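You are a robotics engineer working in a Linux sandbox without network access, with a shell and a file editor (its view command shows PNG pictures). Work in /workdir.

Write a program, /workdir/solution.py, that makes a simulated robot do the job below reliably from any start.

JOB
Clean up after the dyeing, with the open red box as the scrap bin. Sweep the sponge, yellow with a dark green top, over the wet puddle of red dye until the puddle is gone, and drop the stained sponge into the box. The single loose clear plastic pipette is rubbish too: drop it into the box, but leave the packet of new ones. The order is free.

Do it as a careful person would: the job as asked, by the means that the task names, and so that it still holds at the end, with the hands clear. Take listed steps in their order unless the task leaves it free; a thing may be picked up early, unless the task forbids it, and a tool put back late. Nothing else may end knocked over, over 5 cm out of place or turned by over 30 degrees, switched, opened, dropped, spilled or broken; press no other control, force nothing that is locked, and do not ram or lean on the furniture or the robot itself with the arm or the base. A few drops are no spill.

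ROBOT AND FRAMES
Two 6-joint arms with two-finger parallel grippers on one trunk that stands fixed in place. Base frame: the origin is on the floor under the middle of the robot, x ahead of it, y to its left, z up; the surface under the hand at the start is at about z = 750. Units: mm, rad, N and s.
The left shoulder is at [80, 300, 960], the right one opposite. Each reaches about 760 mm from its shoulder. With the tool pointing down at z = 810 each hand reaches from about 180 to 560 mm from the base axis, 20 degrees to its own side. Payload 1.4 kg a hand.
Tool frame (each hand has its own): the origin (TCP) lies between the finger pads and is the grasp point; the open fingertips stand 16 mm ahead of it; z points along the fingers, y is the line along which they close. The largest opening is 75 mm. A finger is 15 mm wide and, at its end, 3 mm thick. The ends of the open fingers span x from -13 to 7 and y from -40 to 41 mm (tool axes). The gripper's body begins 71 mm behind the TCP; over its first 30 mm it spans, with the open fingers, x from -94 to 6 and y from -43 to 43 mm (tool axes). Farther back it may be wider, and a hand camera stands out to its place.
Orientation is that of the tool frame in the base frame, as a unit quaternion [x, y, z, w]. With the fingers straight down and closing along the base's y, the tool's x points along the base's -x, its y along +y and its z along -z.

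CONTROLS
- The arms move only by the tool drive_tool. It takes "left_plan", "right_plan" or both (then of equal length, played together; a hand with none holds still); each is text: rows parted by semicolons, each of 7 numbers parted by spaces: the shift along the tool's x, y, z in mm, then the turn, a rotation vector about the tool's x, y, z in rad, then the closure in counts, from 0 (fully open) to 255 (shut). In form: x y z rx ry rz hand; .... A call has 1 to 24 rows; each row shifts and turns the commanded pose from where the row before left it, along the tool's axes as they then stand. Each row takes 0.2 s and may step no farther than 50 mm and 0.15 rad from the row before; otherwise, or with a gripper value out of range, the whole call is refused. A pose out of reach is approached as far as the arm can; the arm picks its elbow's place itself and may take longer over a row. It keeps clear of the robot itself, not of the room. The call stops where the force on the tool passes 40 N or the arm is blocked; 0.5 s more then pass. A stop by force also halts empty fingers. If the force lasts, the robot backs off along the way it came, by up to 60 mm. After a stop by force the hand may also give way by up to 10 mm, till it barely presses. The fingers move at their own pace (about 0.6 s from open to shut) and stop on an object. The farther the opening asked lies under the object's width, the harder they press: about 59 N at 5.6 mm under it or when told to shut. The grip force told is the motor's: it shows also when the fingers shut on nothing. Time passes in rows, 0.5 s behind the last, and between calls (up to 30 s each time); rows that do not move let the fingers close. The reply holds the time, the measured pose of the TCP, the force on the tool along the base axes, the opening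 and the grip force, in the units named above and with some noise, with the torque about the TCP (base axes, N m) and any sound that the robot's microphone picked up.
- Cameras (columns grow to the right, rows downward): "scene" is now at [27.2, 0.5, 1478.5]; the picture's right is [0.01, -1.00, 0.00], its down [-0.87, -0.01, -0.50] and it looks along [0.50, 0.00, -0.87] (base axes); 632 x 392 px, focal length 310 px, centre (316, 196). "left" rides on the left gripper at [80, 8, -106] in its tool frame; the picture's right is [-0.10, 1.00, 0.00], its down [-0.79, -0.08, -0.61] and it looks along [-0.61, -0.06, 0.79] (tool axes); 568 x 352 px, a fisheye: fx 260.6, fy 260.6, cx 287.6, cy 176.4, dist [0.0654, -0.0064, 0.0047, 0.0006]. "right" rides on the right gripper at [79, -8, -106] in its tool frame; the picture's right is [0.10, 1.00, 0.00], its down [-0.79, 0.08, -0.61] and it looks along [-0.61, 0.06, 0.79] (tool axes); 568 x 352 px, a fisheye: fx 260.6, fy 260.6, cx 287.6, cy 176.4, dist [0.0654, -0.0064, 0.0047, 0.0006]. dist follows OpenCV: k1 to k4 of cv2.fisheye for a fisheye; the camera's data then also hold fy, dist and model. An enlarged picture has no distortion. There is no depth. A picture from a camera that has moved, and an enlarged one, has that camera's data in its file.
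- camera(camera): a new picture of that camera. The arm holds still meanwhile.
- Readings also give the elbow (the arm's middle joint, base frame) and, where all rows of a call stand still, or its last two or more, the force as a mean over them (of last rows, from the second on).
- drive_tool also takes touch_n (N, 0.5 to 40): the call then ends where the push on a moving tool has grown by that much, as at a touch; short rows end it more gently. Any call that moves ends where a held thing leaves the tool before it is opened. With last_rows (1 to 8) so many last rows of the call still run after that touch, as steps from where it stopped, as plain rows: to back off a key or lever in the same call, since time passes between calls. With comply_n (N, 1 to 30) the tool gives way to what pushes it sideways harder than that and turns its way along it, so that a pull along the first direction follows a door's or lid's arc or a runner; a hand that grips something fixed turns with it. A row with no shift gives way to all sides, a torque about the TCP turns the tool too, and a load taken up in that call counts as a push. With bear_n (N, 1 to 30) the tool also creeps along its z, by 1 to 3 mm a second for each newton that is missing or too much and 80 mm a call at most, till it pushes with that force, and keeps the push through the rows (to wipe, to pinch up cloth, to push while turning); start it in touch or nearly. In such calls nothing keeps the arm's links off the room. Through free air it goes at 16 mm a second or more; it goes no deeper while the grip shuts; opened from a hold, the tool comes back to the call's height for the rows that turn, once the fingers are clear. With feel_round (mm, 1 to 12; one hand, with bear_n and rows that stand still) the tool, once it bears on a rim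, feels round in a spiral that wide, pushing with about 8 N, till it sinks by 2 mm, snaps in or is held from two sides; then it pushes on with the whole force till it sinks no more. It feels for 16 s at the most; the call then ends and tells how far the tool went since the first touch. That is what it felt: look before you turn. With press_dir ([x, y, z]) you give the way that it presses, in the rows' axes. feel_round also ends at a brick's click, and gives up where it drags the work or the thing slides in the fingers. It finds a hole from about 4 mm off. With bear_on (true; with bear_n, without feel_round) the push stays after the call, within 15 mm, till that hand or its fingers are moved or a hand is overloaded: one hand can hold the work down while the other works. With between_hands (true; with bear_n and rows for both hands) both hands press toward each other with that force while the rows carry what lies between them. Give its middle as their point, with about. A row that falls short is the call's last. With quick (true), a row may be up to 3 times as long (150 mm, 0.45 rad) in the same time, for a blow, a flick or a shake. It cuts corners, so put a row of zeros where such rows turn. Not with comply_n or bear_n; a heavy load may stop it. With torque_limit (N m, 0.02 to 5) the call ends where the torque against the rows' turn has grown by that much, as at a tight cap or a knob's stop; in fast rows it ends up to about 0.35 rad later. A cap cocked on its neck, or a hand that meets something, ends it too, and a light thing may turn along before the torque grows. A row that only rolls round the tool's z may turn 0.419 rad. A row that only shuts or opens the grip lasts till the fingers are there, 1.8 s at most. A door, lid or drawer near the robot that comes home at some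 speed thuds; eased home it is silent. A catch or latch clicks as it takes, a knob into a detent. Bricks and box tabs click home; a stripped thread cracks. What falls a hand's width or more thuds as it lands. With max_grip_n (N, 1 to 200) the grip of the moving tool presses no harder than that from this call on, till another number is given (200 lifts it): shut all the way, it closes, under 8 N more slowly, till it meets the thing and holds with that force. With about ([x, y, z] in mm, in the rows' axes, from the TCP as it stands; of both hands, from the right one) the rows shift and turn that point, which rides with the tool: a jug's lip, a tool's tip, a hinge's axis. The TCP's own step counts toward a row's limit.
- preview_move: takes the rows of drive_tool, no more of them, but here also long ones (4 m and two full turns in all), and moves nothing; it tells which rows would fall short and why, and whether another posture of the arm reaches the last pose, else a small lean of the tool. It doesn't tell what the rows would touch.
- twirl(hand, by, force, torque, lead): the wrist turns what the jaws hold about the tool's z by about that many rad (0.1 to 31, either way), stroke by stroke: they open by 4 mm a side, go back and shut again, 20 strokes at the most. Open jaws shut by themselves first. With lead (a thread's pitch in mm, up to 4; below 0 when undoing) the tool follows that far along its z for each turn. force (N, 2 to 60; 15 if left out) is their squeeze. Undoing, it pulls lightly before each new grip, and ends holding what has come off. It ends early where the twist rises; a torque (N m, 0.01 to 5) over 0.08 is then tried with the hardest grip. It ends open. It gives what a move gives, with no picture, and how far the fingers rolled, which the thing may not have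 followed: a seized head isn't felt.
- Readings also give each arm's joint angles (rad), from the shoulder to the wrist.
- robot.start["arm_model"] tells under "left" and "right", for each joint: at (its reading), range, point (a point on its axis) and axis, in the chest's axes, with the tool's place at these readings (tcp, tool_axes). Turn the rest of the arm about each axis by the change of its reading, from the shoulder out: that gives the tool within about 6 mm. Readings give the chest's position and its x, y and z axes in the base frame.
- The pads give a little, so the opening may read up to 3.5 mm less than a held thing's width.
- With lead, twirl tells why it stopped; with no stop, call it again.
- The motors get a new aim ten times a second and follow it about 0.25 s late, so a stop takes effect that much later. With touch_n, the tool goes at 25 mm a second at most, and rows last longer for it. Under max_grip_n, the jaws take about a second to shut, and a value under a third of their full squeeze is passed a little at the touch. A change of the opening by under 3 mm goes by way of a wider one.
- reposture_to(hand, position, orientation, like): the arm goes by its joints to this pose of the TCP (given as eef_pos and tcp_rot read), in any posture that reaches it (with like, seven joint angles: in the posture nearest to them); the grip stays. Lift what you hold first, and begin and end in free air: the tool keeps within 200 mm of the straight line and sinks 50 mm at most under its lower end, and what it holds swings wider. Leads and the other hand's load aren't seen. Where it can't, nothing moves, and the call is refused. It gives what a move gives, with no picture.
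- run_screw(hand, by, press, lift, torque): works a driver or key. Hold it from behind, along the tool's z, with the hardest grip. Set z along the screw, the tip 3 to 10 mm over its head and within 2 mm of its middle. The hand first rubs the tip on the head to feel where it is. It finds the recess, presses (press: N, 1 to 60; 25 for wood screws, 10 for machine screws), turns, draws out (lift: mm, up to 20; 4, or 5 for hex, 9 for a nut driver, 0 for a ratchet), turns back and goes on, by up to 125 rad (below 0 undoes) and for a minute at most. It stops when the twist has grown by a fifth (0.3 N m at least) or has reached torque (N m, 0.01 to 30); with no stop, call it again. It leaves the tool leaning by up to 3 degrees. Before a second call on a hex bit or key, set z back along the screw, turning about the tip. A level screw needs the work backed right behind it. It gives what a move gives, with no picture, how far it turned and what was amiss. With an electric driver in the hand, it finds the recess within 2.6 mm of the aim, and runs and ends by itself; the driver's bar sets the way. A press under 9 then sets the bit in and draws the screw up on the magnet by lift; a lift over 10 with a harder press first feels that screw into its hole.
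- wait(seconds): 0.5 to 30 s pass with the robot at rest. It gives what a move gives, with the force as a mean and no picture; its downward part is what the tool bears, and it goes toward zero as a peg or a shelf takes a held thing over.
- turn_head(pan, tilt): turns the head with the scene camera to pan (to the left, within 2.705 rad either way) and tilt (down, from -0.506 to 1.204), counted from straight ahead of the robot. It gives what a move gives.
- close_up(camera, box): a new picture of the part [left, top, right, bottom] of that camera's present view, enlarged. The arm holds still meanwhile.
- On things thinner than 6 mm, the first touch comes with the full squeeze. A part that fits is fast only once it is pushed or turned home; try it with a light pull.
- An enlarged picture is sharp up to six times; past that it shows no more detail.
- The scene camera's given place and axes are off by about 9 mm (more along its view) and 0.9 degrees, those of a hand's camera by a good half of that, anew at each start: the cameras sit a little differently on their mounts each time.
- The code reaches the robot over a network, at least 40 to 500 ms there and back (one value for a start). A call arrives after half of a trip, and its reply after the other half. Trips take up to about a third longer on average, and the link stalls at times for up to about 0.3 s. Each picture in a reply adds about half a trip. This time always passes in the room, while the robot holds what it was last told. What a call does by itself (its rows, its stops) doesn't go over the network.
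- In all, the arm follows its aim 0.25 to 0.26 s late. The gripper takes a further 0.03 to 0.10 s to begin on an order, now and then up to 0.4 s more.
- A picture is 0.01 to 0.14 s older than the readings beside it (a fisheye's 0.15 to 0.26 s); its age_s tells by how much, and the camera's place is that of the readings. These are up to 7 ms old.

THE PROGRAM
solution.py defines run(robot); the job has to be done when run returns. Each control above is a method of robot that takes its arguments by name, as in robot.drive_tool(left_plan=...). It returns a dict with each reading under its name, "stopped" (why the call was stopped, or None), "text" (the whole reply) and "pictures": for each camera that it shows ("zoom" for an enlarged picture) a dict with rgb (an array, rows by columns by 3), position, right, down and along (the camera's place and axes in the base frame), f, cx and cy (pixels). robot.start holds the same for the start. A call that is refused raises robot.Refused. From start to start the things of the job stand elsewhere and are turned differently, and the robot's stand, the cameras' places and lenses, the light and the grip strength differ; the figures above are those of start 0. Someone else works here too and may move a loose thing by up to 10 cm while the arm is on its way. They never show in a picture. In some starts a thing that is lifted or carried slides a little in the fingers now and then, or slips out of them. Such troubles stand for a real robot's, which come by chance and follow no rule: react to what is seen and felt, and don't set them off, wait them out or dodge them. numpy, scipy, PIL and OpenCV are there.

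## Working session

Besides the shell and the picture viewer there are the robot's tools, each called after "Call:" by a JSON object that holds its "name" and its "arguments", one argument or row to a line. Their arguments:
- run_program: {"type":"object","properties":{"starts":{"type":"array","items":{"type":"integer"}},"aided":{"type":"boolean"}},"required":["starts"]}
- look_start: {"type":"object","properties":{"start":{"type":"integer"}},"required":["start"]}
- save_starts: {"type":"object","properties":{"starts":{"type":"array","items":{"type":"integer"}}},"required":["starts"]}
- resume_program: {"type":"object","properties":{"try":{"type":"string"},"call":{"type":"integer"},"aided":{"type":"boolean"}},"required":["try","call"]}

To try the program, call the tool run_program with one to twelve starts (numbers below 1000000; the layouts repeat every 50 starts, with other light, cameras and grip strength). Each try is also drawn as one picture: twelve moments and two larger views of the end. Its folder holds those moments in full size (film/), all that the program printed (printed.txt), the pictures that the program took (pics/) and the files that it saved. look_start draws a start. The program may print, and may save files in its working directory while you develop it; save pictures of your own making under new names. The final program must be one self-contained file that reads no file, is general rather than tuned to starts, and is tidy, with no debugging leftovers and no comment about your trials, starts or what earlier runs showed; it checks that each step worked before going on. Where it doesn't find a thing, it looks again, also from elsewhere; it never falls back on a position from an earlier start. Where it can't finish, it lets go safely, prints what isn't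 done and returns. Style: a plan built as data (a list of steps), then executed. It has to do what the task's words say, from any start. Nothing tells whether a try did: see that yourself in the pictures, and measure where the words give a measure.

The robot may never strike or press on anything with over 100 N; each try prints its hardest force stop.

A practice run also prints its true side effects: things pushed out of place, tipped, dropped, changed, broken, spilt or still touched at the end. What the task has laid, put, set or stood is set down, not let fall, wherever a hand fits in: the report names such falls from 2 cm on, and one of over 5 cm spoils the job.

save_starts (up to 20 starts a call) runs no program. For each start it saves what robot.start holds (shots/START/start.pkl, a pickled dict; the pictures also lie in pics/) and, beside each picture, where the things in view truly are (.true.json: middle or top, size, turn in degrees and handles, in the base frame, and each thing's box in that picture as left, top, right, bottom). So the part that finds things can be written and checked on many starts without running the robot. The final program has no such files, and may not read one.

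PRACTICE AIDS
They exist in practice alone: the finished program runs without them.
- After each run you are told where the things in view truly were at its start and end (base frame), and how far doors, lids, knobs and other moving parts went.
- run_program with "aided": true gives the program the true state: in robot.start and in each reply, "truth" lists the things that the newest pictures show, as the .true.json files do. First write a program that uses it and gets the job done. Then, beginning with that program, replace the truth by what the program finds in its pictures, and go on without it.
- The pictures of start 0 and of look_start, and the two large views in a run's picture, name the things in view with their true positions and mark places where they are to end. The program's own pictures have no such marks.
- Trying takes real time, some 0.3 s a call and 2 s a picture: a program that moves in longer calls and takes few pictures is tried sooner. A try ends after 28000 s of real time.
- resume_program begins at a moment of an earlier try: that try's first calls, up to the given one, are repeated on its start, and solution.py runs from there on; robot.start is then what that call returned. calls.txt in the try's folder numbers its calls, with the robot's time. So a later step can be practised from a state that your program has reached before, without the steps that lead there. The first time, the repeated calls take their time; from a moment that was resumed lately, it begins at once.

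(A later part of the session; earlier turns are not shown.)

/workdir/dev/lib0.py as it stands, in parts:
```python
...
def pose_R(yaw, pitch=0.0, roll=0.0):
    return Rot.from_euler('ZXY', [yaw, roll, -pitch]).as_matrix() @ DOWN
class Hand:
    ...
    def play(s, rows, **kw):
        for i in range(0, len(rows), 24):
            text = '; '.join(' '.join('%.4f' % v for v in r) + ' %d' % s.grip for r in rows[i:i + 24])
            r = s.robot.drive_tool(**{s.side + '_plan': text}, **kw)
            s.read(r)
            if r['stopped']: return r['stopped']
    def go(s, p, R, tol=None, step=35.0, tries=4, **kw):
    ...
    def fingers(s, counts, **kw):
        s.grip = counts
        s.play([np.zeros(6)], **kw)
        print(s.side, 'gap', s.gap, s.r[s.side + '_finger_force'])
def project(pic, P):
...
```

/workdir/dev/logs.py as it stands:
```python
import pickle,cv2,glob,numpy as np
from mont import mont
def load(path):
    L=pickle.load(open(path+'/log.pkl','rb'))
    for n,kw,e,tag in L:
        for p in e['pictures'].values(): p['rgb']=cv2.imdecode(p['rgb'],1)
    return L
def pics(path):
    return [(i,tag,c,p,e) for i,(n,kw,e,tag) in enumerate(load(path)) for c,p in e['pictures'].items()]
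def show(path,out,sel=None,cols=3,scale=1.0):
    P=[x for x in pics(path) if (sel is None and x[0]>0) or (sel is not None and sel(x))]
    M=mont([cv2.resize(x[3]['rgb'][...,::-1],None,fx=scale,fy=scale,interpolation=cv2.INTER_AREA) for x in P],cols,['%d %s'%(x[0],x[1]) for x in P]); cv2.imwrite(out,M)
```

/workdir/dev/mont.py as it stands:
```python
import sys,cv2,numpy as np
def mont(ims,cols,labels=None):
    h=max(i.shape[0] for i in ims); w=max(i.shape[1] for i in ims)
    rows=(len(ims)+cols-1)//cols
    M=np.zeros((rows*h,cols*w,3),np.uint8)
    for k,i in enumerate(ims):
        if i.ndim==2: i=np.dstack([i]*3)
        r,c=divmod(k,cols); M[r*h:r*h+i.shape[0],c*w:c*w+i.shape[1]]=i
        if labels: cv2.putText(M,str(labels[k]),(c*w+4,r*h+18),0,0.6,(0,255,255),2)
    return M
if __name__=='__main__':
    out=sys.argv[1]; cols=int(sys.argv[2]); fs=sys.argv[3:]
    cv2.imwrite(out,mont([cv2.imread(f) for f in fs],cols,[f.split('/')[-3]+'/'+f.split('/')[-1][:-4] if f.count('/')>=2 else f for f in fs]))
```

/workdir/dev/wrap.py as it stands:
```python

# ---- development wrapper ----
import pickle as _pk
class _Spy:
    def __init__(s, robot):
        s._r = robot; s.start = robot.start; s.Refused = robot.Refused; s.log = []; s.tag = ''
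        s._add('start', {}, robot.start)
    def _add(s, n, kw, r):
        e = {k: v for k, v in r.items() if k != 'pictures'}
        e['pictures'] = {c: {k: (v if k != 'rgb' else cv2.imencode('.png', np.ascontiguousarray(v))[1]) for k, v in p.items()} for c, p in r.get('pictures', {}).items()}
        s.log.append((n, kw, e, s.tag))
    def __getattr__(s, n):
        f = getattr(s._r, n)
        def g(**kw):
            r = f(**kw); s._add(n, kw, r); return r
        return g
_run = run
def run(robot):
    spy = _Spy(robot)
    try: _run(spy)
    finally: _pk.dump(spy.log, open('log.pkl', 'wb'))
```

View /workdir/dev/out/a.png

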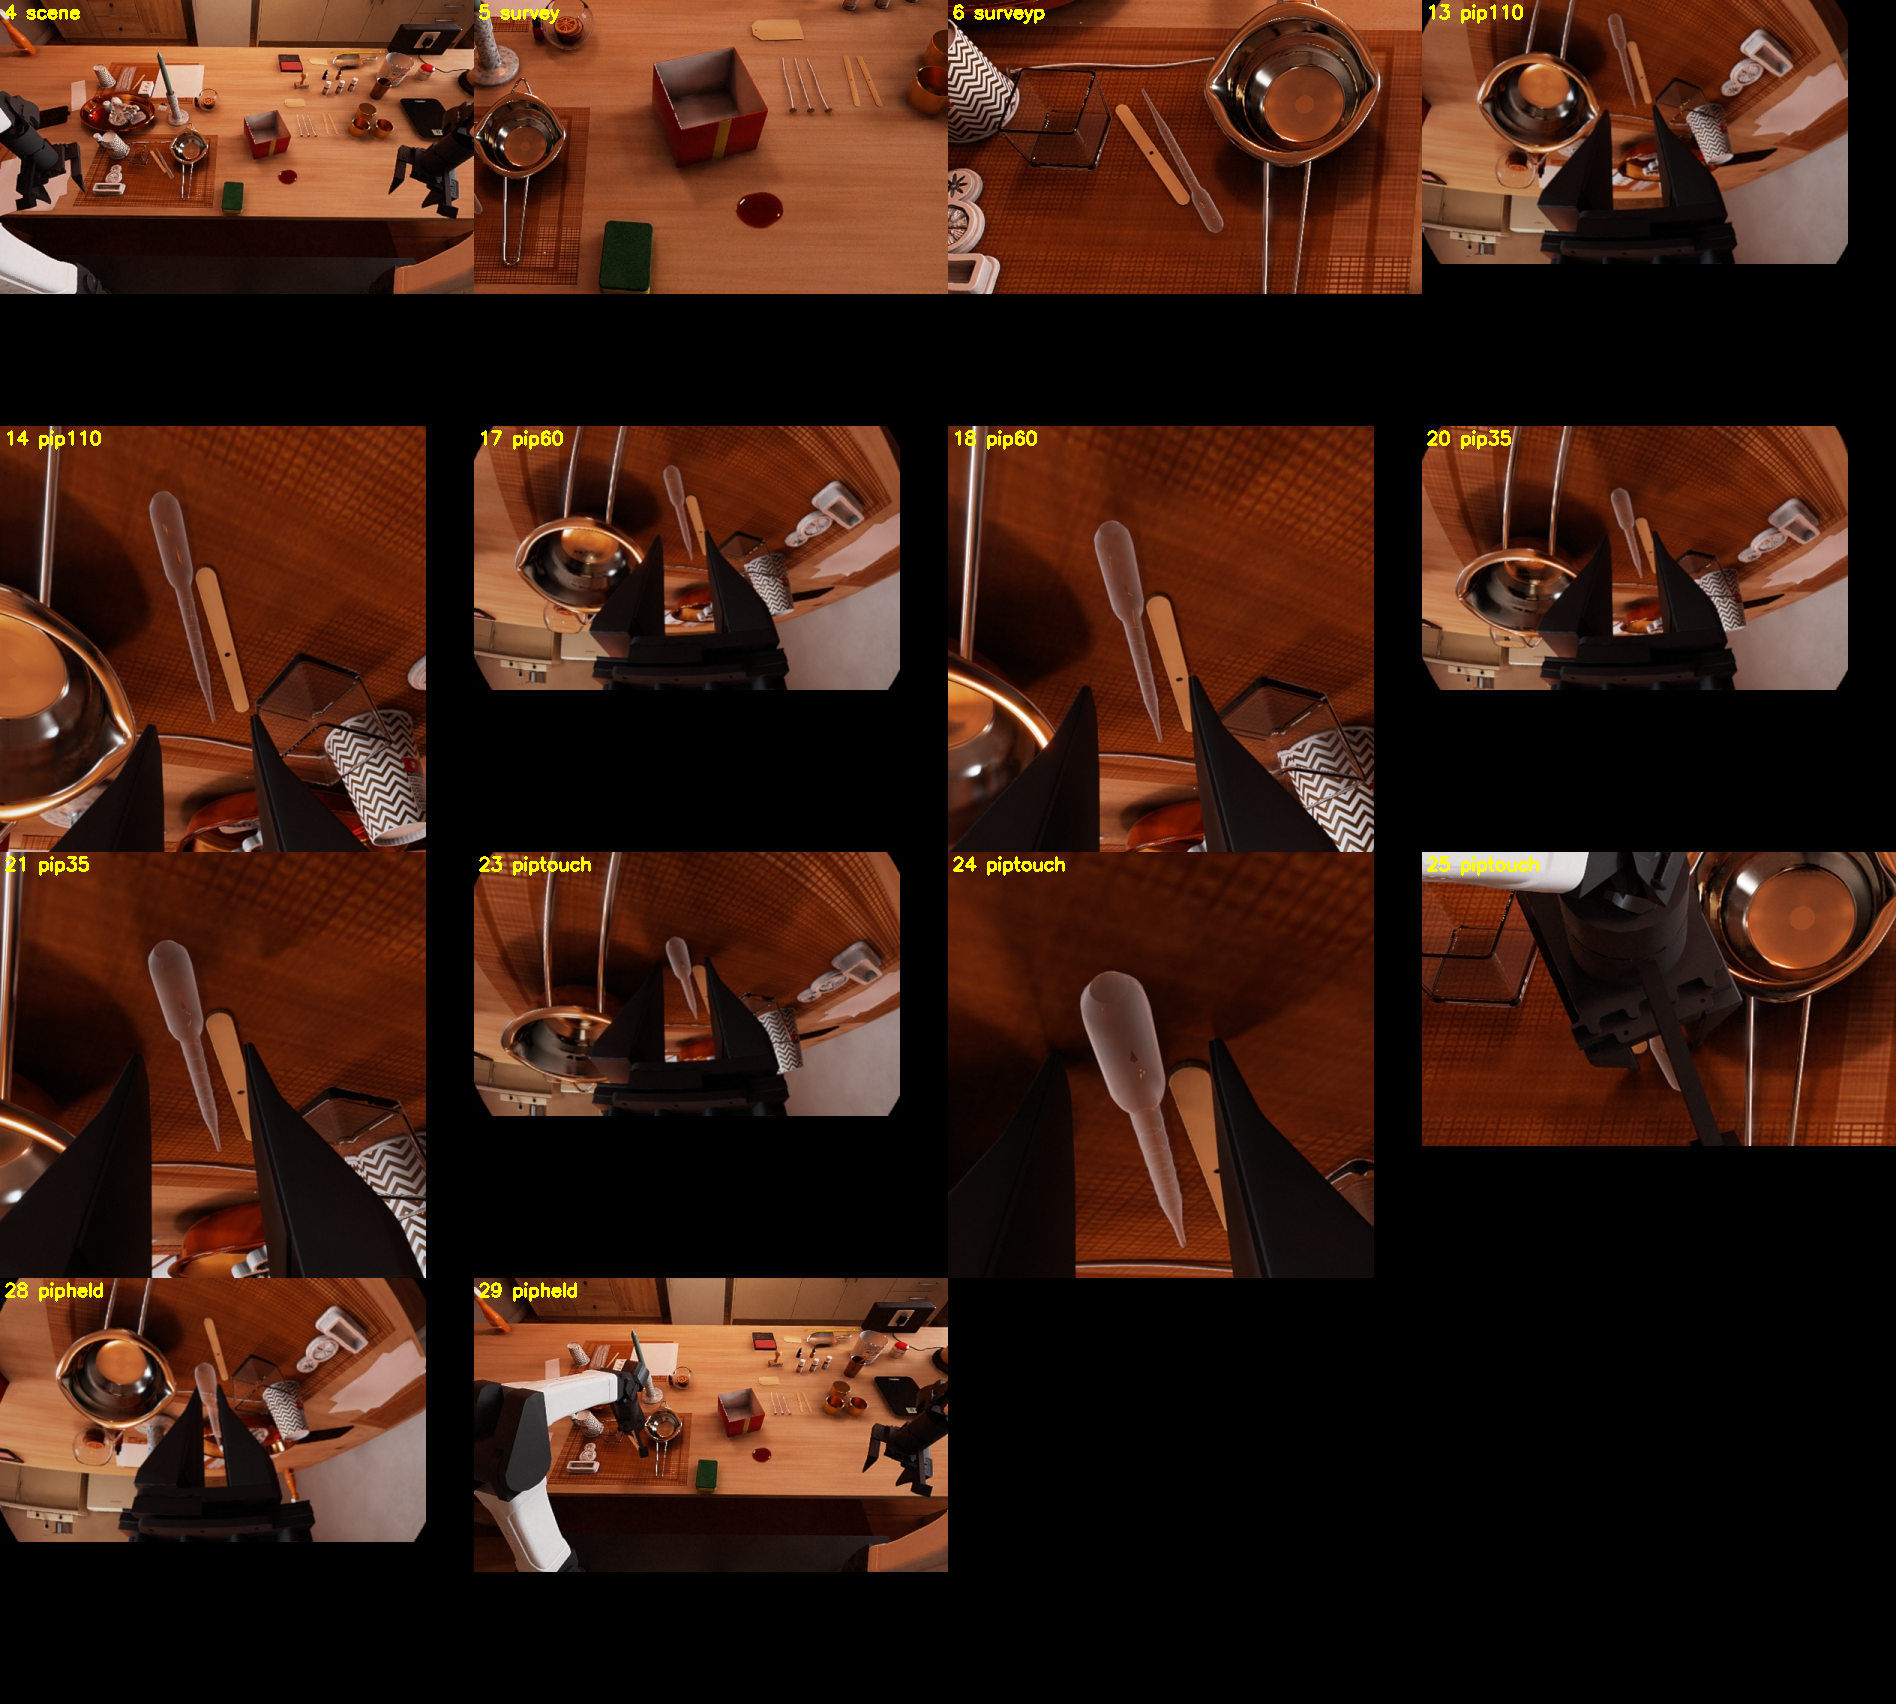

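View /workdir/dev/out/b.png

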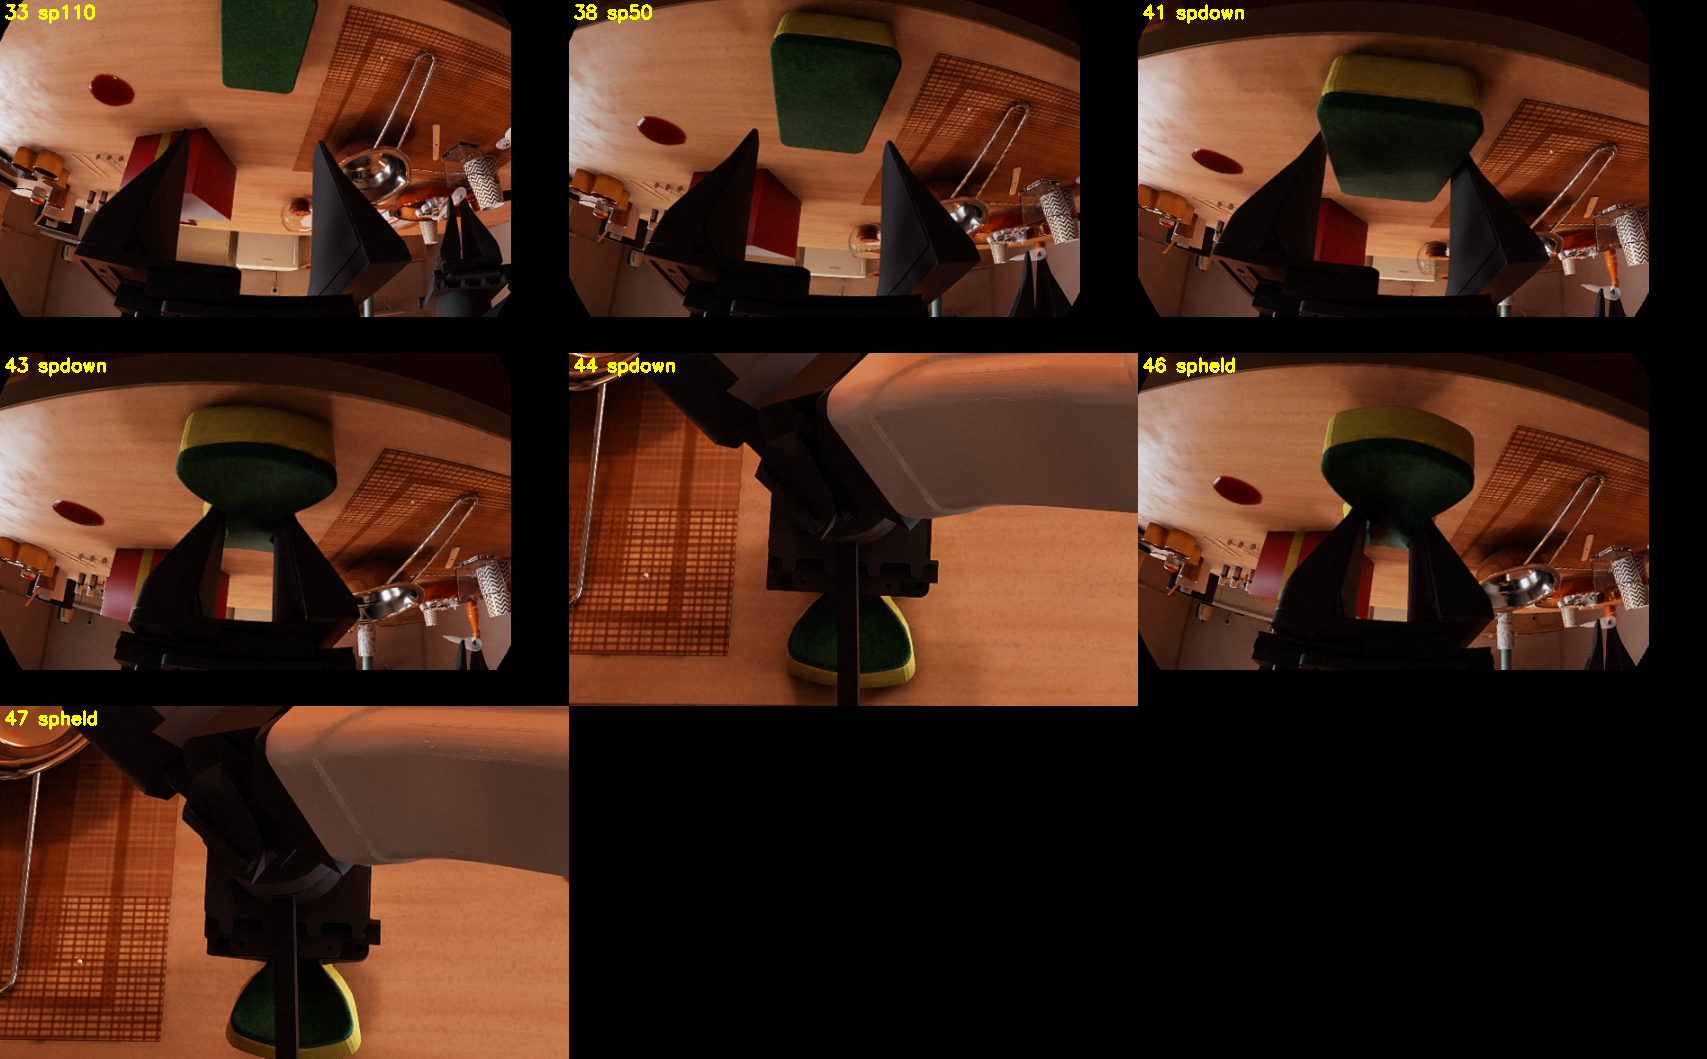

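```bash
cd /workdir; cat > dev/exp2.py <<'E'
def truth(r, name):
    return [t for t in r['truth'] if t['name'] == name][0]
def zoom_on(robot, cam, view, P):
    c = project(view, np.array(P, float)); h, w = view['rgb'].shape[:2]
    lo, hi = np.maximum(c.min(0), 0), np.minimum(c.max(0), [w, h])
    return robot.close_up(camera=cam, box=[int(lo[0]), int(lo[1]), int(hi[0]), int(hi[1])])
def rect(x0, x1, y0, y1): return [[x, y, 750] for x in (x0, x1) for y in (y0, y1)]
def run(robot):
    L, R = Hand(robot, 'left'), Hand(robot, 'right')
    robot.turn_head(pan=0.0, tilt=0.95)
    L.go([270, 450, 930], pose_R(0.6)); R.go([270, -450, 930], pose_R(-0.6))
    robot.tag = 'scene'
    r = robot.camera(camera='scene'); view = r['pictures']['scene']
    pp = truth(r, 'pipette')
    robot.tag = 'survey'
    zoom_on(robot, 'scene', view, rect(270, 900, -380, 130) + [[860, 0, 850]])
    robot.tag = 'surveyp'
    zoom_on(robot, 'scene', view, rect(330, 720, 0, 420))
E
cat dev/lib0.py dev/exp2.py dev/wrap.py > solution.py
```

```text
(no output)
```

Call:
{"name": "run_program", "arguments": {
  "starts": [2,9,12,13,20,22],
  "aided": true
}}

```text
start 2: the program ran to its end; ended at 7 s after 6 calls; force stops 0; side effects: none; picture: runs/005_start2/film.png
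truly, at the start (base frame, mm): sponge middle [356.0, -169.0, 766.0]; gift box middle [580.0, -186.0, 798.0], turned -166.0 degrees; pipette middle [494.0, 162.0, 758.0], turned 33.0 degrees; spice mould middle [425.0, 325.0, 760.0], turned -90.0 degrees; square glass middle [510.0, 251.0, 780.0], turned -93.0 degrees; paper cup middle [542.0, 339.0, 796.0], turned 108.0 degrees; place mat middle [477.0, 199.0, 751.0], turned -90.0 degrees; wooden wick holder middle [498.0, 185.0, 752.0], turned 38.0 degrees; long candle wick middle [582.0, 234.0, 757.0], turned -85.0 degrees; melting pot middle [488.0, 68.0, 773.0], turned -89.0 degrees; short candle wick middle [680.0, -354.0, 756.0], turned 0.0 degrees; short candle wick middle [680.0, -380.0, 756.0], turned 3.0 degrees; paper towel middle [421.0, 594.0, 751.0], its own corners [[312.0, 483.0, 754.0], [528.0, 481.0, 753.0], [530.0, 706.0, 757.0], [314.0, 708.0, 754.0]], 100% lying open; paper towel middle [431.0, 605.0, 750.0], its own corners [[371.0, 462.0, 750.0], [577.0, 552.0, 750.0], [491.0, 749.0, 752.0], [285.0, 659.0, 748.0]], 100% lying open; leaf mould middle [708.0, 315.0, 755.0], turned -50.0 degrees; christmas mould middle [704.0, 367.0, 778.0], turned -104.0 degrees
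truly, at the end (base frame, mm): sponge middle [356.0, -169.0, 766.0]; gift box middle [580.0, -186.0, 798.0], turned -166.0 degrees; pipette middle [494.0, 162.0, 758.0], turned 33.0 degrees; spice mould middle [425.0, 325.0, 760.0], turned -90.0 degrees; paper towel middle [421.0, 594.0, 751.0], its own corners [[312.0, 483.0, 754.0], [528.0, 481.0, 753.0], [530.0, 706.0, 757.0], [314.0, 708.0, 754.0]], 100% lying open; paper towel middle [431.0, 605.0, 750.0], its own corners [[371.0, 462.0, 750.0], [577.0, 552.0, 750.0], [491.0, 749.0, 752.0], [285.0, 659.0, 748.0]], 100% lying open; paper cup middle [542.0, 339.0, 796.0], turned 108.0 degrees; fragrance bottle cap middle [567.0, 404.0, 806.0], turned -98.0 degrees; fragrance bottle middle [567.0, 404.0, 780.0], turned -98.0 degrees; square glass middle [510.0, 251.0, 780.0], turned -93.0 degrees; place mat middle [477.0, 199.0, 751.0], turned -90.0 degrees; wooden wick holder middle [498.0, 185.0, 752.0], turned 38.0 degrees; long candle wick middle [582.0, 234.0, 757.0], turned -85.0 degrees; candle tin middle [650.0, -580.0, 773.0], turned -90.0 degrees; short candle wick middle [680.0, -405.0, 756.0], turned 6.0 degrees; short candle wick middle [680.0, -354.0, 756.0], turned 0.0 degrees
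left go [270. 450. 930.] [[-1.2, 0.5, -2.3]] rot [ 0.1 -0.3  0.2] F [-2.2 -1.1 -2.9] 
right go [ 270. -450.  930.] [[0.2, -3.1, -3.4]] rot [-0.3 -0.3 -0.4] F [ 2.1 -0.7 -0.6]

start 9: the program ran to its end; ended at 6 s after 6 calls; force stops 0; side effects: none; picture: runs/005_start9/film.png
truly, at the start (base frame, mm): sponge middle [460.0, -115.0, 766.0]; gift box middle [749.0, -130.0, 798.0], turned 144.0 degrees; pipette middle [594.0, 212.0, 758.0], turned 33.0 degrees; spice mould middle [525.0, 375.0, 760.0], turned -90.0 degrees; place mat middle [577.0, 249.0, 751.0], turned -90.0 degrees; square glass middle [610.0, 301.0, 780.0], turned -93.0 degrees; wooden wick holder middle [598.0, 235.0, 752.0], turned 38.0 degrees; paper cup middle [642.0, 389.0, 796.0], turned 108.0 degrees; melting pot middle [588.0, 118.0, 773.0], turned -89.0 degrees; long candle wick middle [682.0, 284.0, 757.0], turned -85.0 degrees; short candle wick middle [780.0, -304.0, 756.0], turned 0.0 degrees; short candle wick middle [780.0, -330.0, 756.0], turned 3.0 degrees; short candle wick middle [780.0, -355.0, 756.0], turned 6.0 degrees; paper towel middle [521.0, 644.0, 751.0], its own corners [[412.0, 533.0, 754.0], [628.0, 531.0, 753.0], [630.0, 756.0, 757.0], [414.0, 758.0, 754.0]], 100% lying open; paper towel middle [531.0, 655.0, 750.0], its own corners [[471.0, 512.0, 750.0], [677.0, 602.0, 750.0], [591.0, 799.0, 752.0], [385.0, 709.0, 748.0]], 100% lying open; wooden wick holder middle [790.0, -415.0, 751.0], turned -2.0 degrees
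truly, at the end (base frame, mm): sponge middle [460.0, -115.0, 766.0]; gift box middle [749.0, -130.0, 798.0], turned 144.0 degrees; pipette middle [594.0, 212.0, 758.0], turned 33.0 degrees; spice mould middle [525.0, 375.0, 760.0], turned -90.0 degrees; paper towel middle [521.0, 644.0, 751.0], its own corners [[412.0, 533.0, 754.0], [628.0, 531.0, 753.0], [630.0, 756.0, 757.0], [414.0, 758.0, 754.0]], 100% lying open; paper towel middle [531.0, 655.0, 750.0], its own corners [[471.0, 512.0, 750.0], [677.0, 602.0, 750.0], [591.0, 799.0, 752.0], [385.0, 709.0, 748.0]], 100% lying open; paper cup middle [642.0, 389.0, 796.0], turned 108.0 degrees; square glass middle [610.0, 301.0, 780.0], turned -93.0 degrees; place mat middle [577.0, 249.0, 751.0], turned -90.0 degrees; fragrance bottle cap middle [667.0, 454.0, 806.0], turned -98.0 degrees; fragrance bottle middle [667.0, 454.0, 780.0], turned -98.0 degrees; wooden wick holder middle [598.0, 235.0, 752.0], turned 38.0 degrees
left go [270. 450. 930.] [[3.7, 1.0, -0.3]] rot [ 0.3  0.2 -0.1] F [5.3 2.4 0.8] 
right go [ 270. -450.  930.] [[3.1, -1.5, -2.3]] rot [-0.1  0.1  0.2] F [ 3.7 -2.   0.5]

start 12: the program ran to its end; ended at 6 s after 6 calls; force stops 0; side effects: none; picture: runs/005_start12/film.png
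truly, at the start (base frame, mm): sponge middle [535.0, -144.0, 766.0]; gift box middle [734.0, -212.0, 798.0], turned -164.0 degrees; pipette middle [594.0, 162.0, 758.0], turned 33.0 degrees; spice mould middle [525.0, 325.0, 760.0], turned -90.0 degrees; square glass middle [610.0, 251.0, 780.0], turned -93.0 degrees; place mat middle [577.0, 199.0, 751.0], turned -90.0 degrees; paper cup middle [642.0, 339.0, 796.0], turned 108.0 degrees; wooden wick holder middle [598.0, 185.0, 752.0], turned 38.0 degrees; fragrance bottle cap middle [667.0, 404.0, 806.0], turned -98.0 degrees; fragrance bottle middle [667.0, 404.0, 780.0], turned -98.0 degrees; long candle wick middle [682.0, 234.0, 757.0], turned -85.0 degrees; melting pot middle [588.0, 68.0, 773.0], turned -89.0 degrees; paper towel middle [521.0, 594.0, 751.0], its own corners [[412.0, 483.0, 754.0], [628.0, 481.0, 753.0], [630.0, 706.0, 757.0], [414.0, 708.0, 754.0]], 100% lying open; paper towel middle [531.0, 605.0, 750.0], its own corners [[471.0, 462.0, 750.0], [677.0, 552.0, 750.0], [591.0, 749.0, 752.0], [385.0, 659.0, 748.0]], 100% lying open; short candle wick middle [780.0, -380.0, 756.0], turned 3.0 degrees; short candle wick middle [780.0, -405.0, 756.0], turned 6.0 degrees
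truly, at the end (base frame, mm): sponge middle [535.0, -144.0, 766.0]; gift box middle [734.0, -212.0, 798.0], turned -164.0 degrees; pipette middle [594.0, 162.0, 758.0], turned 33.0 degrees; spice mould middle [525.0, 325.0, 760.0], turned -90.0 degrees; paper towel middle [521.0, 594.0, 751.0], its own corners [[412.0, 483.0, 754.0], [628.0, 481.0, 753.0], [630.0, 706.0, 757.0], [414.0, 708.0, 754.0]], 100% lying open; paper towel middle [531.0, 605.0, 750.0], its own corners [[471.0, 462.0, 750.0], [677.0, 552.0, 750.0], [591.0, 749.0, 752.0], [385.0, 659.0, 748.0]], 100% lying open; paper cup middle [642.0, 339.0, 796.0], turned 108.0 degrees; fragrance bottle cap middle [667.0, 404.0, 806.0], turned -98.0 degrees; square glass middle [610.0, 251.0, 780.0], turned -93.0 degrees; fragrance bottle middle [667.0, 404.0, 780.0], turned -98.0 degrees; place mat middle [577.0, 199.0, 751.0], turned -90.0 degrees
left go [270. 450. 930.] [[1.5, -0.3, -1.1]] rot [-0.   0.1  0.3] F [-1.6 -1.5 -1.1] 
right go [ 270. -450.  930.] [[1.3, -0.7, -2.1]] rot [-0.2 -0.4 -0.2] F [ 3.9 -3.  -1. ]

start 13: the program ran to its end; ended at 6 s after 6 calls; force stops 0; side effects: none; picture: runs/005_start13/film.png
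truly, at the start (base frame, mm): sponge middle [512.0, -36.0, 766.0]; gift box middle [730.0, -37.0, 798.0], turned 105.0 degrees; pipette middle [594.0, 262.0, 758.0], turned 33.0 degrees; spice mould middle [525.0, 425.0, 760.0], turned -90.0 degrees; place mat middle [577.0, 299.0, 751.0], turned -90.0 degrees; wooden wick holder middle [598.0, 285.0, 752.0], turned 38.0 degrees; square glass middle [610.0, 351.0, 780.0], turned -93.0 degrees; melting pot middle [588.0, 168.0, 773.0], turned -89.0 degrees; paper cup middle [642.0, 439.0, 796.0], turned 108.0 degrees; long candle wick middle [682.0, 334.0, 757.0], turned -85.0 degrees; short candle wick middle [780.0, -305.0, 756.0], turned 6.0 degrees; short candle wick middle [780.0, -280.0, 756.0], turned 3.0 degrees; short candle wick middle [780.0, -254.0, 756.0], turned 0.0 degrees; candle tin middle [750.0, -480.0, 773.0], turned -90.0 degrees; wooden wick holder middle [790.0, -365.0, 751.0], turned -2.0 degrees; taper candle middle [813.0, 247.0, 962.0], turned -90.0 degrees
truly, at the end (base frame, mm): sponge middle [512.0, -36.0, 766.0]; gift box middle [730.0, -37.0, 798.0], turned 105.0 degrees; pipette middle [594.0, 262.0, 758.0], turned 33.0 degrees; spice mould middle [525.0, 425.0, 760.0], turned -90.0 degrees; place mat middle [577.0, 299.0, 751.0], turned -90.0 degrees; square glass middle [610.0, 351.0, 780.0], turned -93.0 degrees; paper cup middle [642.0, 439.0, 796.0], turned 108.0 degrees; paper towel middle [521.0, 694.0, 751.0], its own corners [[412.0, 583.0, 754.0], [628.0, 581.0, 753.0], [630.0, 806.0, 757.0], [414.0, 808.0, 754.0]], 100% lying open; wooden wick holder middle [598.0, 285.0, 752.0], turned 38.0 degrees; paper towel middle [531.0, 705.0, 750.0], its own corners [[471.0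, 562.0, 750.0], [677.0, 652.0, 750.0], [591.0, 849.0, 752.0], [385.0, 759.0, 748.0]], 100% lying open; fragrance bottle cap middle [667.0, 504.0, 806.0], turned -98.0 degrees; fragrance bottle middle [667.0, 504.0, 780.0], turned -98.0 degrees
left go [270. 450. 930.] [[1.5, 1.0, -3.5]] rot [ 0.1 -0.4  0.1] F [5.3 2.3 0. ] 
right go [ 270. -450.  930.] [[0.5, -0.3, -3.0]] rot [-0.2 -0.5 -0.2] F [ 4.5 -1.9  0. ]

start 20: the program ran to its end; ended at 5 s after 6 calls; force stops 0; side effects: none; picture: runs/005_start20/film.png
truly, at the start (base frame, mm): sponge middle [387.0, -87.0, 766.0]; gift box middle [541.0, 6.0, 798.0], turned 92.0 degrees; pipette middle [544.0, 262.0, 758.0], turned 33.0 degrees; place mat middle [527.0, 299.0, 751.0], turned -90.0 degrees; spice mould middle [475.0, 425.0, 760.0], turned -90.0 degrees; wooden wick holder middle [548.0, 285.0, 752.0], turned 38.0 degrees; square glass middle [560.0, 351.0, 780.0], turned -93.0 degrees; melting pot middle [538.0, 168.0, 773.0], turned -89.0 degrees; paper cup middle [592.0, 439.0, 796.0], turned 108.0 degrees; long candle wick middle [632.0, 334.0, 757.0], turned -85.0 degrees; fragrance bottle cap middle [617.0, 504.0, 806.0], turned -98.0 degrees; fragrance bottle middle [617.0, 504.0, 780.0], turned -98.0 degrees; short candle wick middle [730.0, -305.0, 756.0], turned 6.0 degrees; short candle wick middle [730.0, -280.0, 756.0], turned 3.0 degrees; short candle wick middle [730.0, -254.0, 756.0], turned 0.0 degrees; candle tin middle [700.0, -480.0, 773.0], turned -90.0 degrees
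truly, at the end (base frame, mm): sponge middle [387.0, -87.0, 766.0]; gift box middle [541.0, 6.0, 798.0], turned 92.0 degrees; pipette middle [544.0, 262.0, 758.0], turned 33.0 degrees; spice mould middle [475.0, 425.0, 760.0], turned -90.0 degrees; square glass middle [560.0, 351.0, 780.0], turned -93.0 degrees; paper cup middle [592.0, 439.0, 796.0], turned 108.0 degrees; place mat middle [527.0, 299.0, 751.0], turned -90.0 degrees; paper towel middle [471.0, 694.0, 751.0], its own corners [[362.0, 583.0, 754.0], [578.0, 581.0, 753.0], [580.0, 806.0, 757.0], [364.0, 808.0, 754.0]], 100% lying open; wooden wick holder middle [548.0, 285.0, 752.0], turned 38.0 degrees; fragrance bottle cap middle [617.0, 504.0, 806.0], turned -98.0 degrees; paper towel middle [481.0, 705.0, 750.0], its own corners [[421.0, 562.0, 750.0], [627.0, 652.0, 750.0], [541.0, 849.0, 752.0], [335.0, 759.0, 748.0]], 100% lying open; fragrance bottle middle [617.0, 504.0, 780.0], turned -98.0 degrees; long candle wick middle [632.0, 334.0, 757.0], turned -85.0 degrees; melting pot middle [538.0, 168.0, 773.0], turned -89.0 degrees
left go [270. 450. 930.] [[1.1, 1.8, -1.5]] rot [ 0.1 -0.1  0.2] F [5.3 3.8 1.9] 
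right go [ 270. -450.  930.] [[0.0, -1.4, -2.1]] rot [-0.4 -0.4 -0.4] F [ 2.8 -0.9 -1.3]

start 22: the program ran to its end; ended at 6 s after 6 calls; force stops 0; side effects: none; picture: runs/005_start22/film.png
truly, at the start (base frame, mm): sponge middle [577.0, -32.0, 766.0]; gift box middle [758.0, -71.0, 798.0], turned 66.0 degrees; pipette middle [594.0, 262.0, 758.0], turned 33.0 degrees; spice mould middle [525.0, 425.0, 760.0], turned -90.0 degrees; place mat middle [577.0, 299.0, 751.0], turned -90.0 degrees; wooden wick holder middle [598.0, 285.0, 752.0], turned 38.0 degrees; square glass middle [610.0, 351.0, 780.0], turned -93.0 degrees; melting pot middle [588.0, 168.0, 773.0], turned -89.0 degrees; paper cup middle [642.0, 439.0, 796.0], turned 108.0 degrees; long candle wick middle [682.0, 334.0, 757.0], turned -85.0 degrees; short candle wick middle [780.0, -305.0, 756.0], turned 6.0 degrees; short candle wick middle [780.0, -280.0, 756.0], turned 3.0 degrees; short candle wick middle [780.0, -254.0, 756.0], turned 0.0 degrees; candle tin middle [750.0, -480.0, 773.0], turned -90.0 degrees; wooden wick holder middle [790.0, -365.0, 751.0], turned -2.0 degrees; taper candle middle [813.0, 247.0, 962.0], turned -90.0 degrees
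truly, at the end (base frame, mm): sponge middle [577.0, -32.0, 766.0]; gift box middle [758.0, -71.0, 798.0], turned 66.0 degrees; pipette middle [594.0, 262.0, 758.0], turned 33.0 degrees; spice mould middle [525.0, 425.0, 760.0], turned -90.0 degrees; place mat middle [577.0, 299.0, 751.0], turned -90.0 degrees; square glass middle [610.0, 351.0, 780.0], turned -93.0 degrees; paper cup middle [642.0, 439.0, 796.0], turned 108.0 degrees; paper towel middle [521.0, 694.0, 751.0], its own corners [[412.0, 583.0, 754.0], [628.0, 581.0, 753.0], [630.0, 806.0, 757.0], [414.0, 808.0, 754.0]], 100% lying open; wooden wick holder middle [598.0, 285.0, 752.0], turned 38.0 degrees; paper towel middle [531.0, 705.0, 750.0], its own corners [[471.0, 562.0, 750.0], [677.0, 652.0, 750.0], [591.0, 849.0, 752.0], [385.0, 759.0, 748.0]], 100% lying open; fragrance bottle cap middle [667.0, 504.0, 806.0], turned -98.0 degrees; fragrance bottle middle [667.0, 504.0, 780.0], turned -98.0 degrees; long candle wick middle [682.0, 334.0, 757.0], turned -85.0 degrees
left go [270. 450. 930.] [[3.2, 1.2, -0.7]] rot [ 0.1 -0.1  0.1] F [ 1.6  0.6 -1.2] 
right go [ 270. -450.  930.] [[2.8, -1.3, 0.0]] rot [-0.4 -0.1  0.3] F [ 4.4 -2.  -0.1]
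```

```bash
cd /workdir/dev; python3 -c "
from logs import *
ims=[];lab=[]
for s in (2,9,12,13,20,22):
    for x in pics('../runs/005_start%d'%s):
        if x[1].startswith('survey'): ims.append(x[3]['rgb'][...,::-1]); lab.append(s)
cv2.imwrite('out/a.png',cv2.resize(mont(ims,4,lab),None,fx=.7,fy=.7,interpolation=cv2.INTER_AREA))
"
```

```text
(no output)
```

View /workdir/dev/out/a.png

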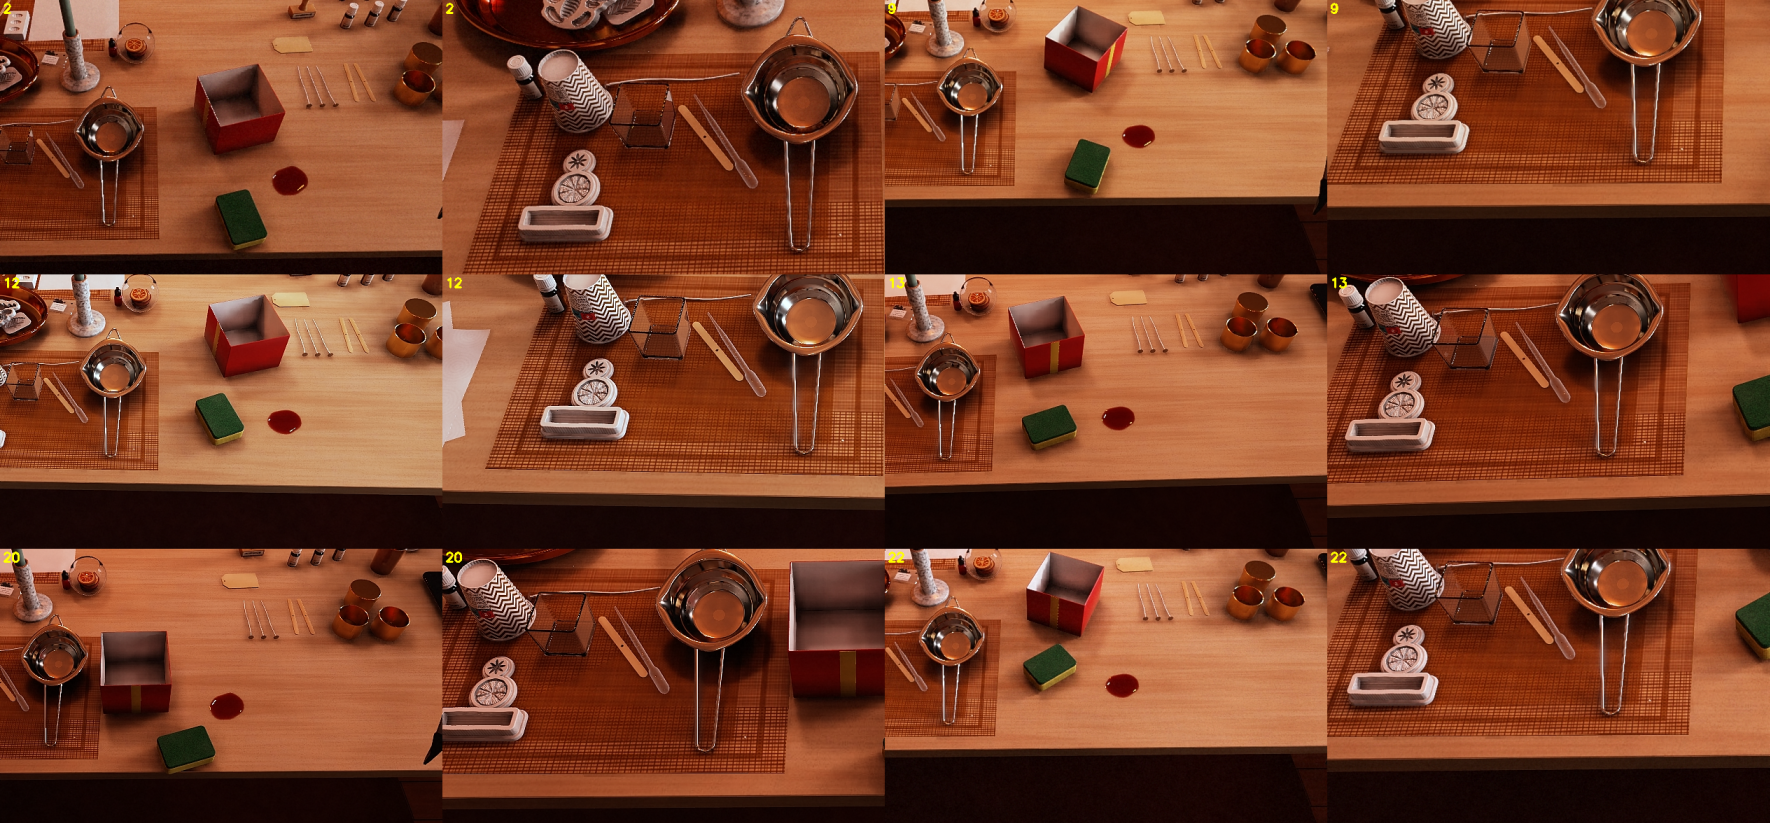

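```bash
cd /workdir/dev; cat > colors.py <<'E'
import pickle,json,numpy as np,cv2
from lib0 import project
for s in list(range(0,36,3)):
    d=pickle.load(open(f'../shots/{s}/start.pkl','rb')); pic=d['pictures']['scene']; im=pic['rgb']
    T={t['name']:t for t in json.load(open(f'../shots/{s}/pics/000_scene.true.json'))['things']}
    def at(P,r=1):
        u,v=np.round(project(pic,np.array(P,float))[0]).astype(int); return np.median(im[v-r:v+r+1,u-r:u+r+1].reshape(-1,3),0).astype(int).tolist()
    b=np.array(T['gift box']['centre']); sp=np.array(T['sponge']['centre']); p=np.array(T['pipette']['centre'])
    f=im.astype(float); red=(f[...,1]<0.25*f[...,0])&(f[...,0]>60)
    n,lab,st,cen=cv2.connectedComponentsWithStats(red.astype(np.uint8))
    out=[]
    for i in range(1,n):
        if st[i,4]<60: continue
        r=pic['along']+pic['right']*(cen[i,0]-pic['cx'])/pic['f']+pic['down']*(cen[i,1]-pic['cy'])/pic['f']
        P=pic['position']+r*(750-pic['position'][2])/r[2]
        if 300<P[0]<860 and -400<P[1]<100: out.append((P[:2].round().tolist(),int(st[i,4]),np.median(im[lab==i],0).tolist()))
    print(s,'table',at(p+[100,-480,-8],3),'green',at(sp+[0,0,16]),'in',at(b+[20,0,49]),'mat',at(p+[-110,30,0],2),out)
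E
python3 colors.py
```

```text
0 table [204, 129, 84] green [25, 41, 17] in [105, 65, 54] mat [121, 40, 9] [([574.0, -80.0], 668, [84.0, 7.0, 3.0]), ([574.0, -176.0], 366, [101.0, 8.0, 4.0]), ([433.0, -182.0], 322, [84.0, 3.0, 0.0])]
3 table [24, 9, 5] green [22, 36, 12] in [85, 45, 35] mat [120, 39, 8] [([612.0, -96.0], 236, [73.0, 5.0, 2.0]), ([613.0, -180.0], 188, [88.0, 6.0, 2.0]), ([446.0, -269.0], 142, [78.0, 3.0, 0.0])]
6 table [205, 127, 80] green [27, 40, 17] in [103, 59, 48] mat [117, 37, 8] [([530.0, -36.0], 386, [79.0, 5.0, 2.0]), ([530.0, -118.0], 435, [80.0, 4.0, 1.0]), ([444.0, -249.0], 362, [87.0, 3.0, 0.0])]
9 table [206, 135, 85] green [29, 50, 21] in [122, 70, 53] mat [133, 47, 9] [([767.0, -103.0], 431, [74.0, 5.0, 2.0]), ([561.0, -224.0], 140, [93.0, 2.0, 0.0])]
12 table [204, 151, 108] green [36, 60, 29] in [122, 83, 74] mat [142, 53, 11] [([801.0, -150.0], 103, [113.0, 16.0, 6.0]), ([704.0, -227.0], 878, [126.0, 12.0, 8.0]), ([527.0, -274.0], 275, [99.0, 4.0, 1.0])]
15 table [193, 131, 92] green [24, 46, 21] in [95, 59, 53] mat [117, 43, 11] [([545.0, -92.0], 256, [69.0, 5.0, 2.0]), ([557.0, -12.0], 203, [64.0, 5.0, 2.0]), ([451.0, -216.0], 239, [82.0, 3.0, 0.0])]
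18 table [197, 138, 93] green [29, 51, 23] in [112, 65, 55] mat [129, 46, 11] [([643.0, -14.0], 838, [82.0, 5.0, 3.0]), ([491.0, -178.0], 309, [89.0, 3.0, 0.0])]
21 table [183, 115, 79] green [20, 36, 14] in [105, 62, 55] mat [115, 39, 10] [([732.0, -146.0], 233, [73.0, 5.0, 2.0]), ([711.0, -225.0], 267, [77.0, 5.0, 2.0]), ([504.0, -293.0], 218, [75.0, 3.0, 0.0])]
24 table [221, 145, 93] green [36, 53, 23] in [120, 79, 66] mat [133, 42, 8] [([685.0, -51.0], 114, [87.0, 11.0, 3.0]), ([618.0, -138.0], 741, [129.0, 12.0, 7.0]), ([480.0, -225.0], 188, [98.0, 4.0, 0.0])]
27 table [209, 142, 94] green [30, 48, 21] in [117, 67, 56] mat [127, 42, 8] [([552.0, -84.0], 230, [70.0, 4.0, 2.0]), ([542.0, -161.0], 263, [83.0, 6.0, 2.0]), ([437.0, -235.0], 182, [92.0, 3.0, 0.0])]
30 table [114, 57, 32] green [26, 43, 16] in [109, 60, 47] mat [132, 46, 10] [([717.0, -236.0], 349, [74.0, 5.0, 2.0]), ([750.0, -149.0], 211, [72.0, 4.0, 2.0]), ([561.0, -272.0], 190, [84.0, 2.0, 0.0])]
33 table [205, 142, 99] green [25, 47, 22] in [87, 51, 44] mat [120, 44, 12] [([460.0, -72.0], 499, [85.0, 5.0, 3.0]), ([447.0, -218.0], 186, [93.0, 2.0, 0.0])]
```

```bash
cd /workdir; cat > dev/exp3.py <<'E'
def truth(r, name):
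    return [t for t in r['truth'] if t['name'] == name][0]
def zoom_on(robot, cam, view, P):
    c = project(view, np.array(P, float)); h, w = view['rgb'].shape[:2]
    lo, hi = np.maximum(c.min(0), 0), np.minimum(c.max(0), [w, h])
    return robot.close_up(camera=cam, box=[int(lo[0]), int(lo[1]), int(hi[0]), int(hi[1])])
def rect(x0, x1, y0, y1, z=750): return [[x, y, z] for x in (x0, x1) for y in (y0, y1)]
def run(robot):
    L, R = Hand(robot, 'left'), Hand(robot, 'right')
    robot.turn_head(pan=0.0, tilt=0.95)
    L.go([270, 450, 930], pose_R(0.6))
    r = robot.camera(camera='scene'); view = r['pictures']['scene']
    sp, bx, pp = truth(r, 'sponge'), truth(r, 'gift box'), truth(r, 'pipette')
    # gripper shape
    Rh = pose_R(1.1, 1.5)
    for roll in (0.0, -1.2):
        Rr = Rh @ Rot.from_rotvec([0, 0, roll]).as_matrix()
        R.go([400, 60, 1000], Rr, tol=3)
        robot.tag = 'shape'
        zoom_on(robot, 'scene', view, rect(250, 480, -170, 100, 1000))
    c = np.array(sp['corners']); e1, e2 = c[1] - c[0], c[2] - c[1]
    e = e1 if np.linalg.norm(e1[:2]) > np.linalg.norm(e2[:2]) else e2
    a = np.arctan2(e[1], e[0]); c = np.array(sp['centre'])
    rad = np.arctan2(c[1] + 300, c[0] - 60)
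    a = rad + (a - rad + np.pi / 2) % np.pi - np.pi / 2
    Rg = pose_R(a, np.radians(15))
    R.go(c + [0, 0, 140], Rg)
    R.go(c + [0, 0, 50], Rg, tol=2)
    R.go(c + [0, 0, 9], Rg, tol=2, step=10)
    R.fingers(135)
    robot.tag = 'spheld'
    R.go(c + [0, 0, 70], Rg)
    robot.camera(camera='right')
    pud = np.array([433, -182, 766.0]) + [0, 5, 0]
    Rw = pose_R(0.0, np.radians(15))
    R.go(pud + [0, -70, 60], Rw)
    R.go(pud + [0, -70, 25], Rw, tol=3)
    R.go(pud + [0, -70, -5], Rw, touch_n=4, step=4)
    print(R.r['text'].split('right_eef')[1][:330])
    def sweep(d, n, **kw):
        R.play([np.r_[R.R.T @ (np.array(d, float) / n), 0, 0, 0]] * n, **kw)
        print('sweep', R.p, R.force, R.gap, R.r['time'], R.r['stopped'], R.r['text'].split('head pan')[1][20:])
    def look():
        R.go(R.p + [0, 0, 60], Rw); R.go([330, -380, 880], Rw)
        robot.tag = 'wiped'
        rr = zoom_on(robot, 'scene', view, rect(360, 510, -300, -60))
        print([t for t in rr['truth'] if t['name'] == 'sponge'])
    sweep([0, 140, 0], 14, bear_n=5, press_dir=list(R.R.T @ [0, 0, -1.0]))
    robot.camera(camera='right')
    look()
    R.go(pud + [0, -40, 40], Rw)
    R.go(pud + [0, -40, -5], Rw, touch_n=4, step=4)
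    for d in (80, -80, 80):
        sweep([0, d, 0], 8, bear_n=5, press_dir=list(R.R.T @ [0, 0, -1.0]))
    look()
E
cat dev/lib0.py dev/exp3.py dev/wrap.py > solution.py
```

```text
(no output)
```

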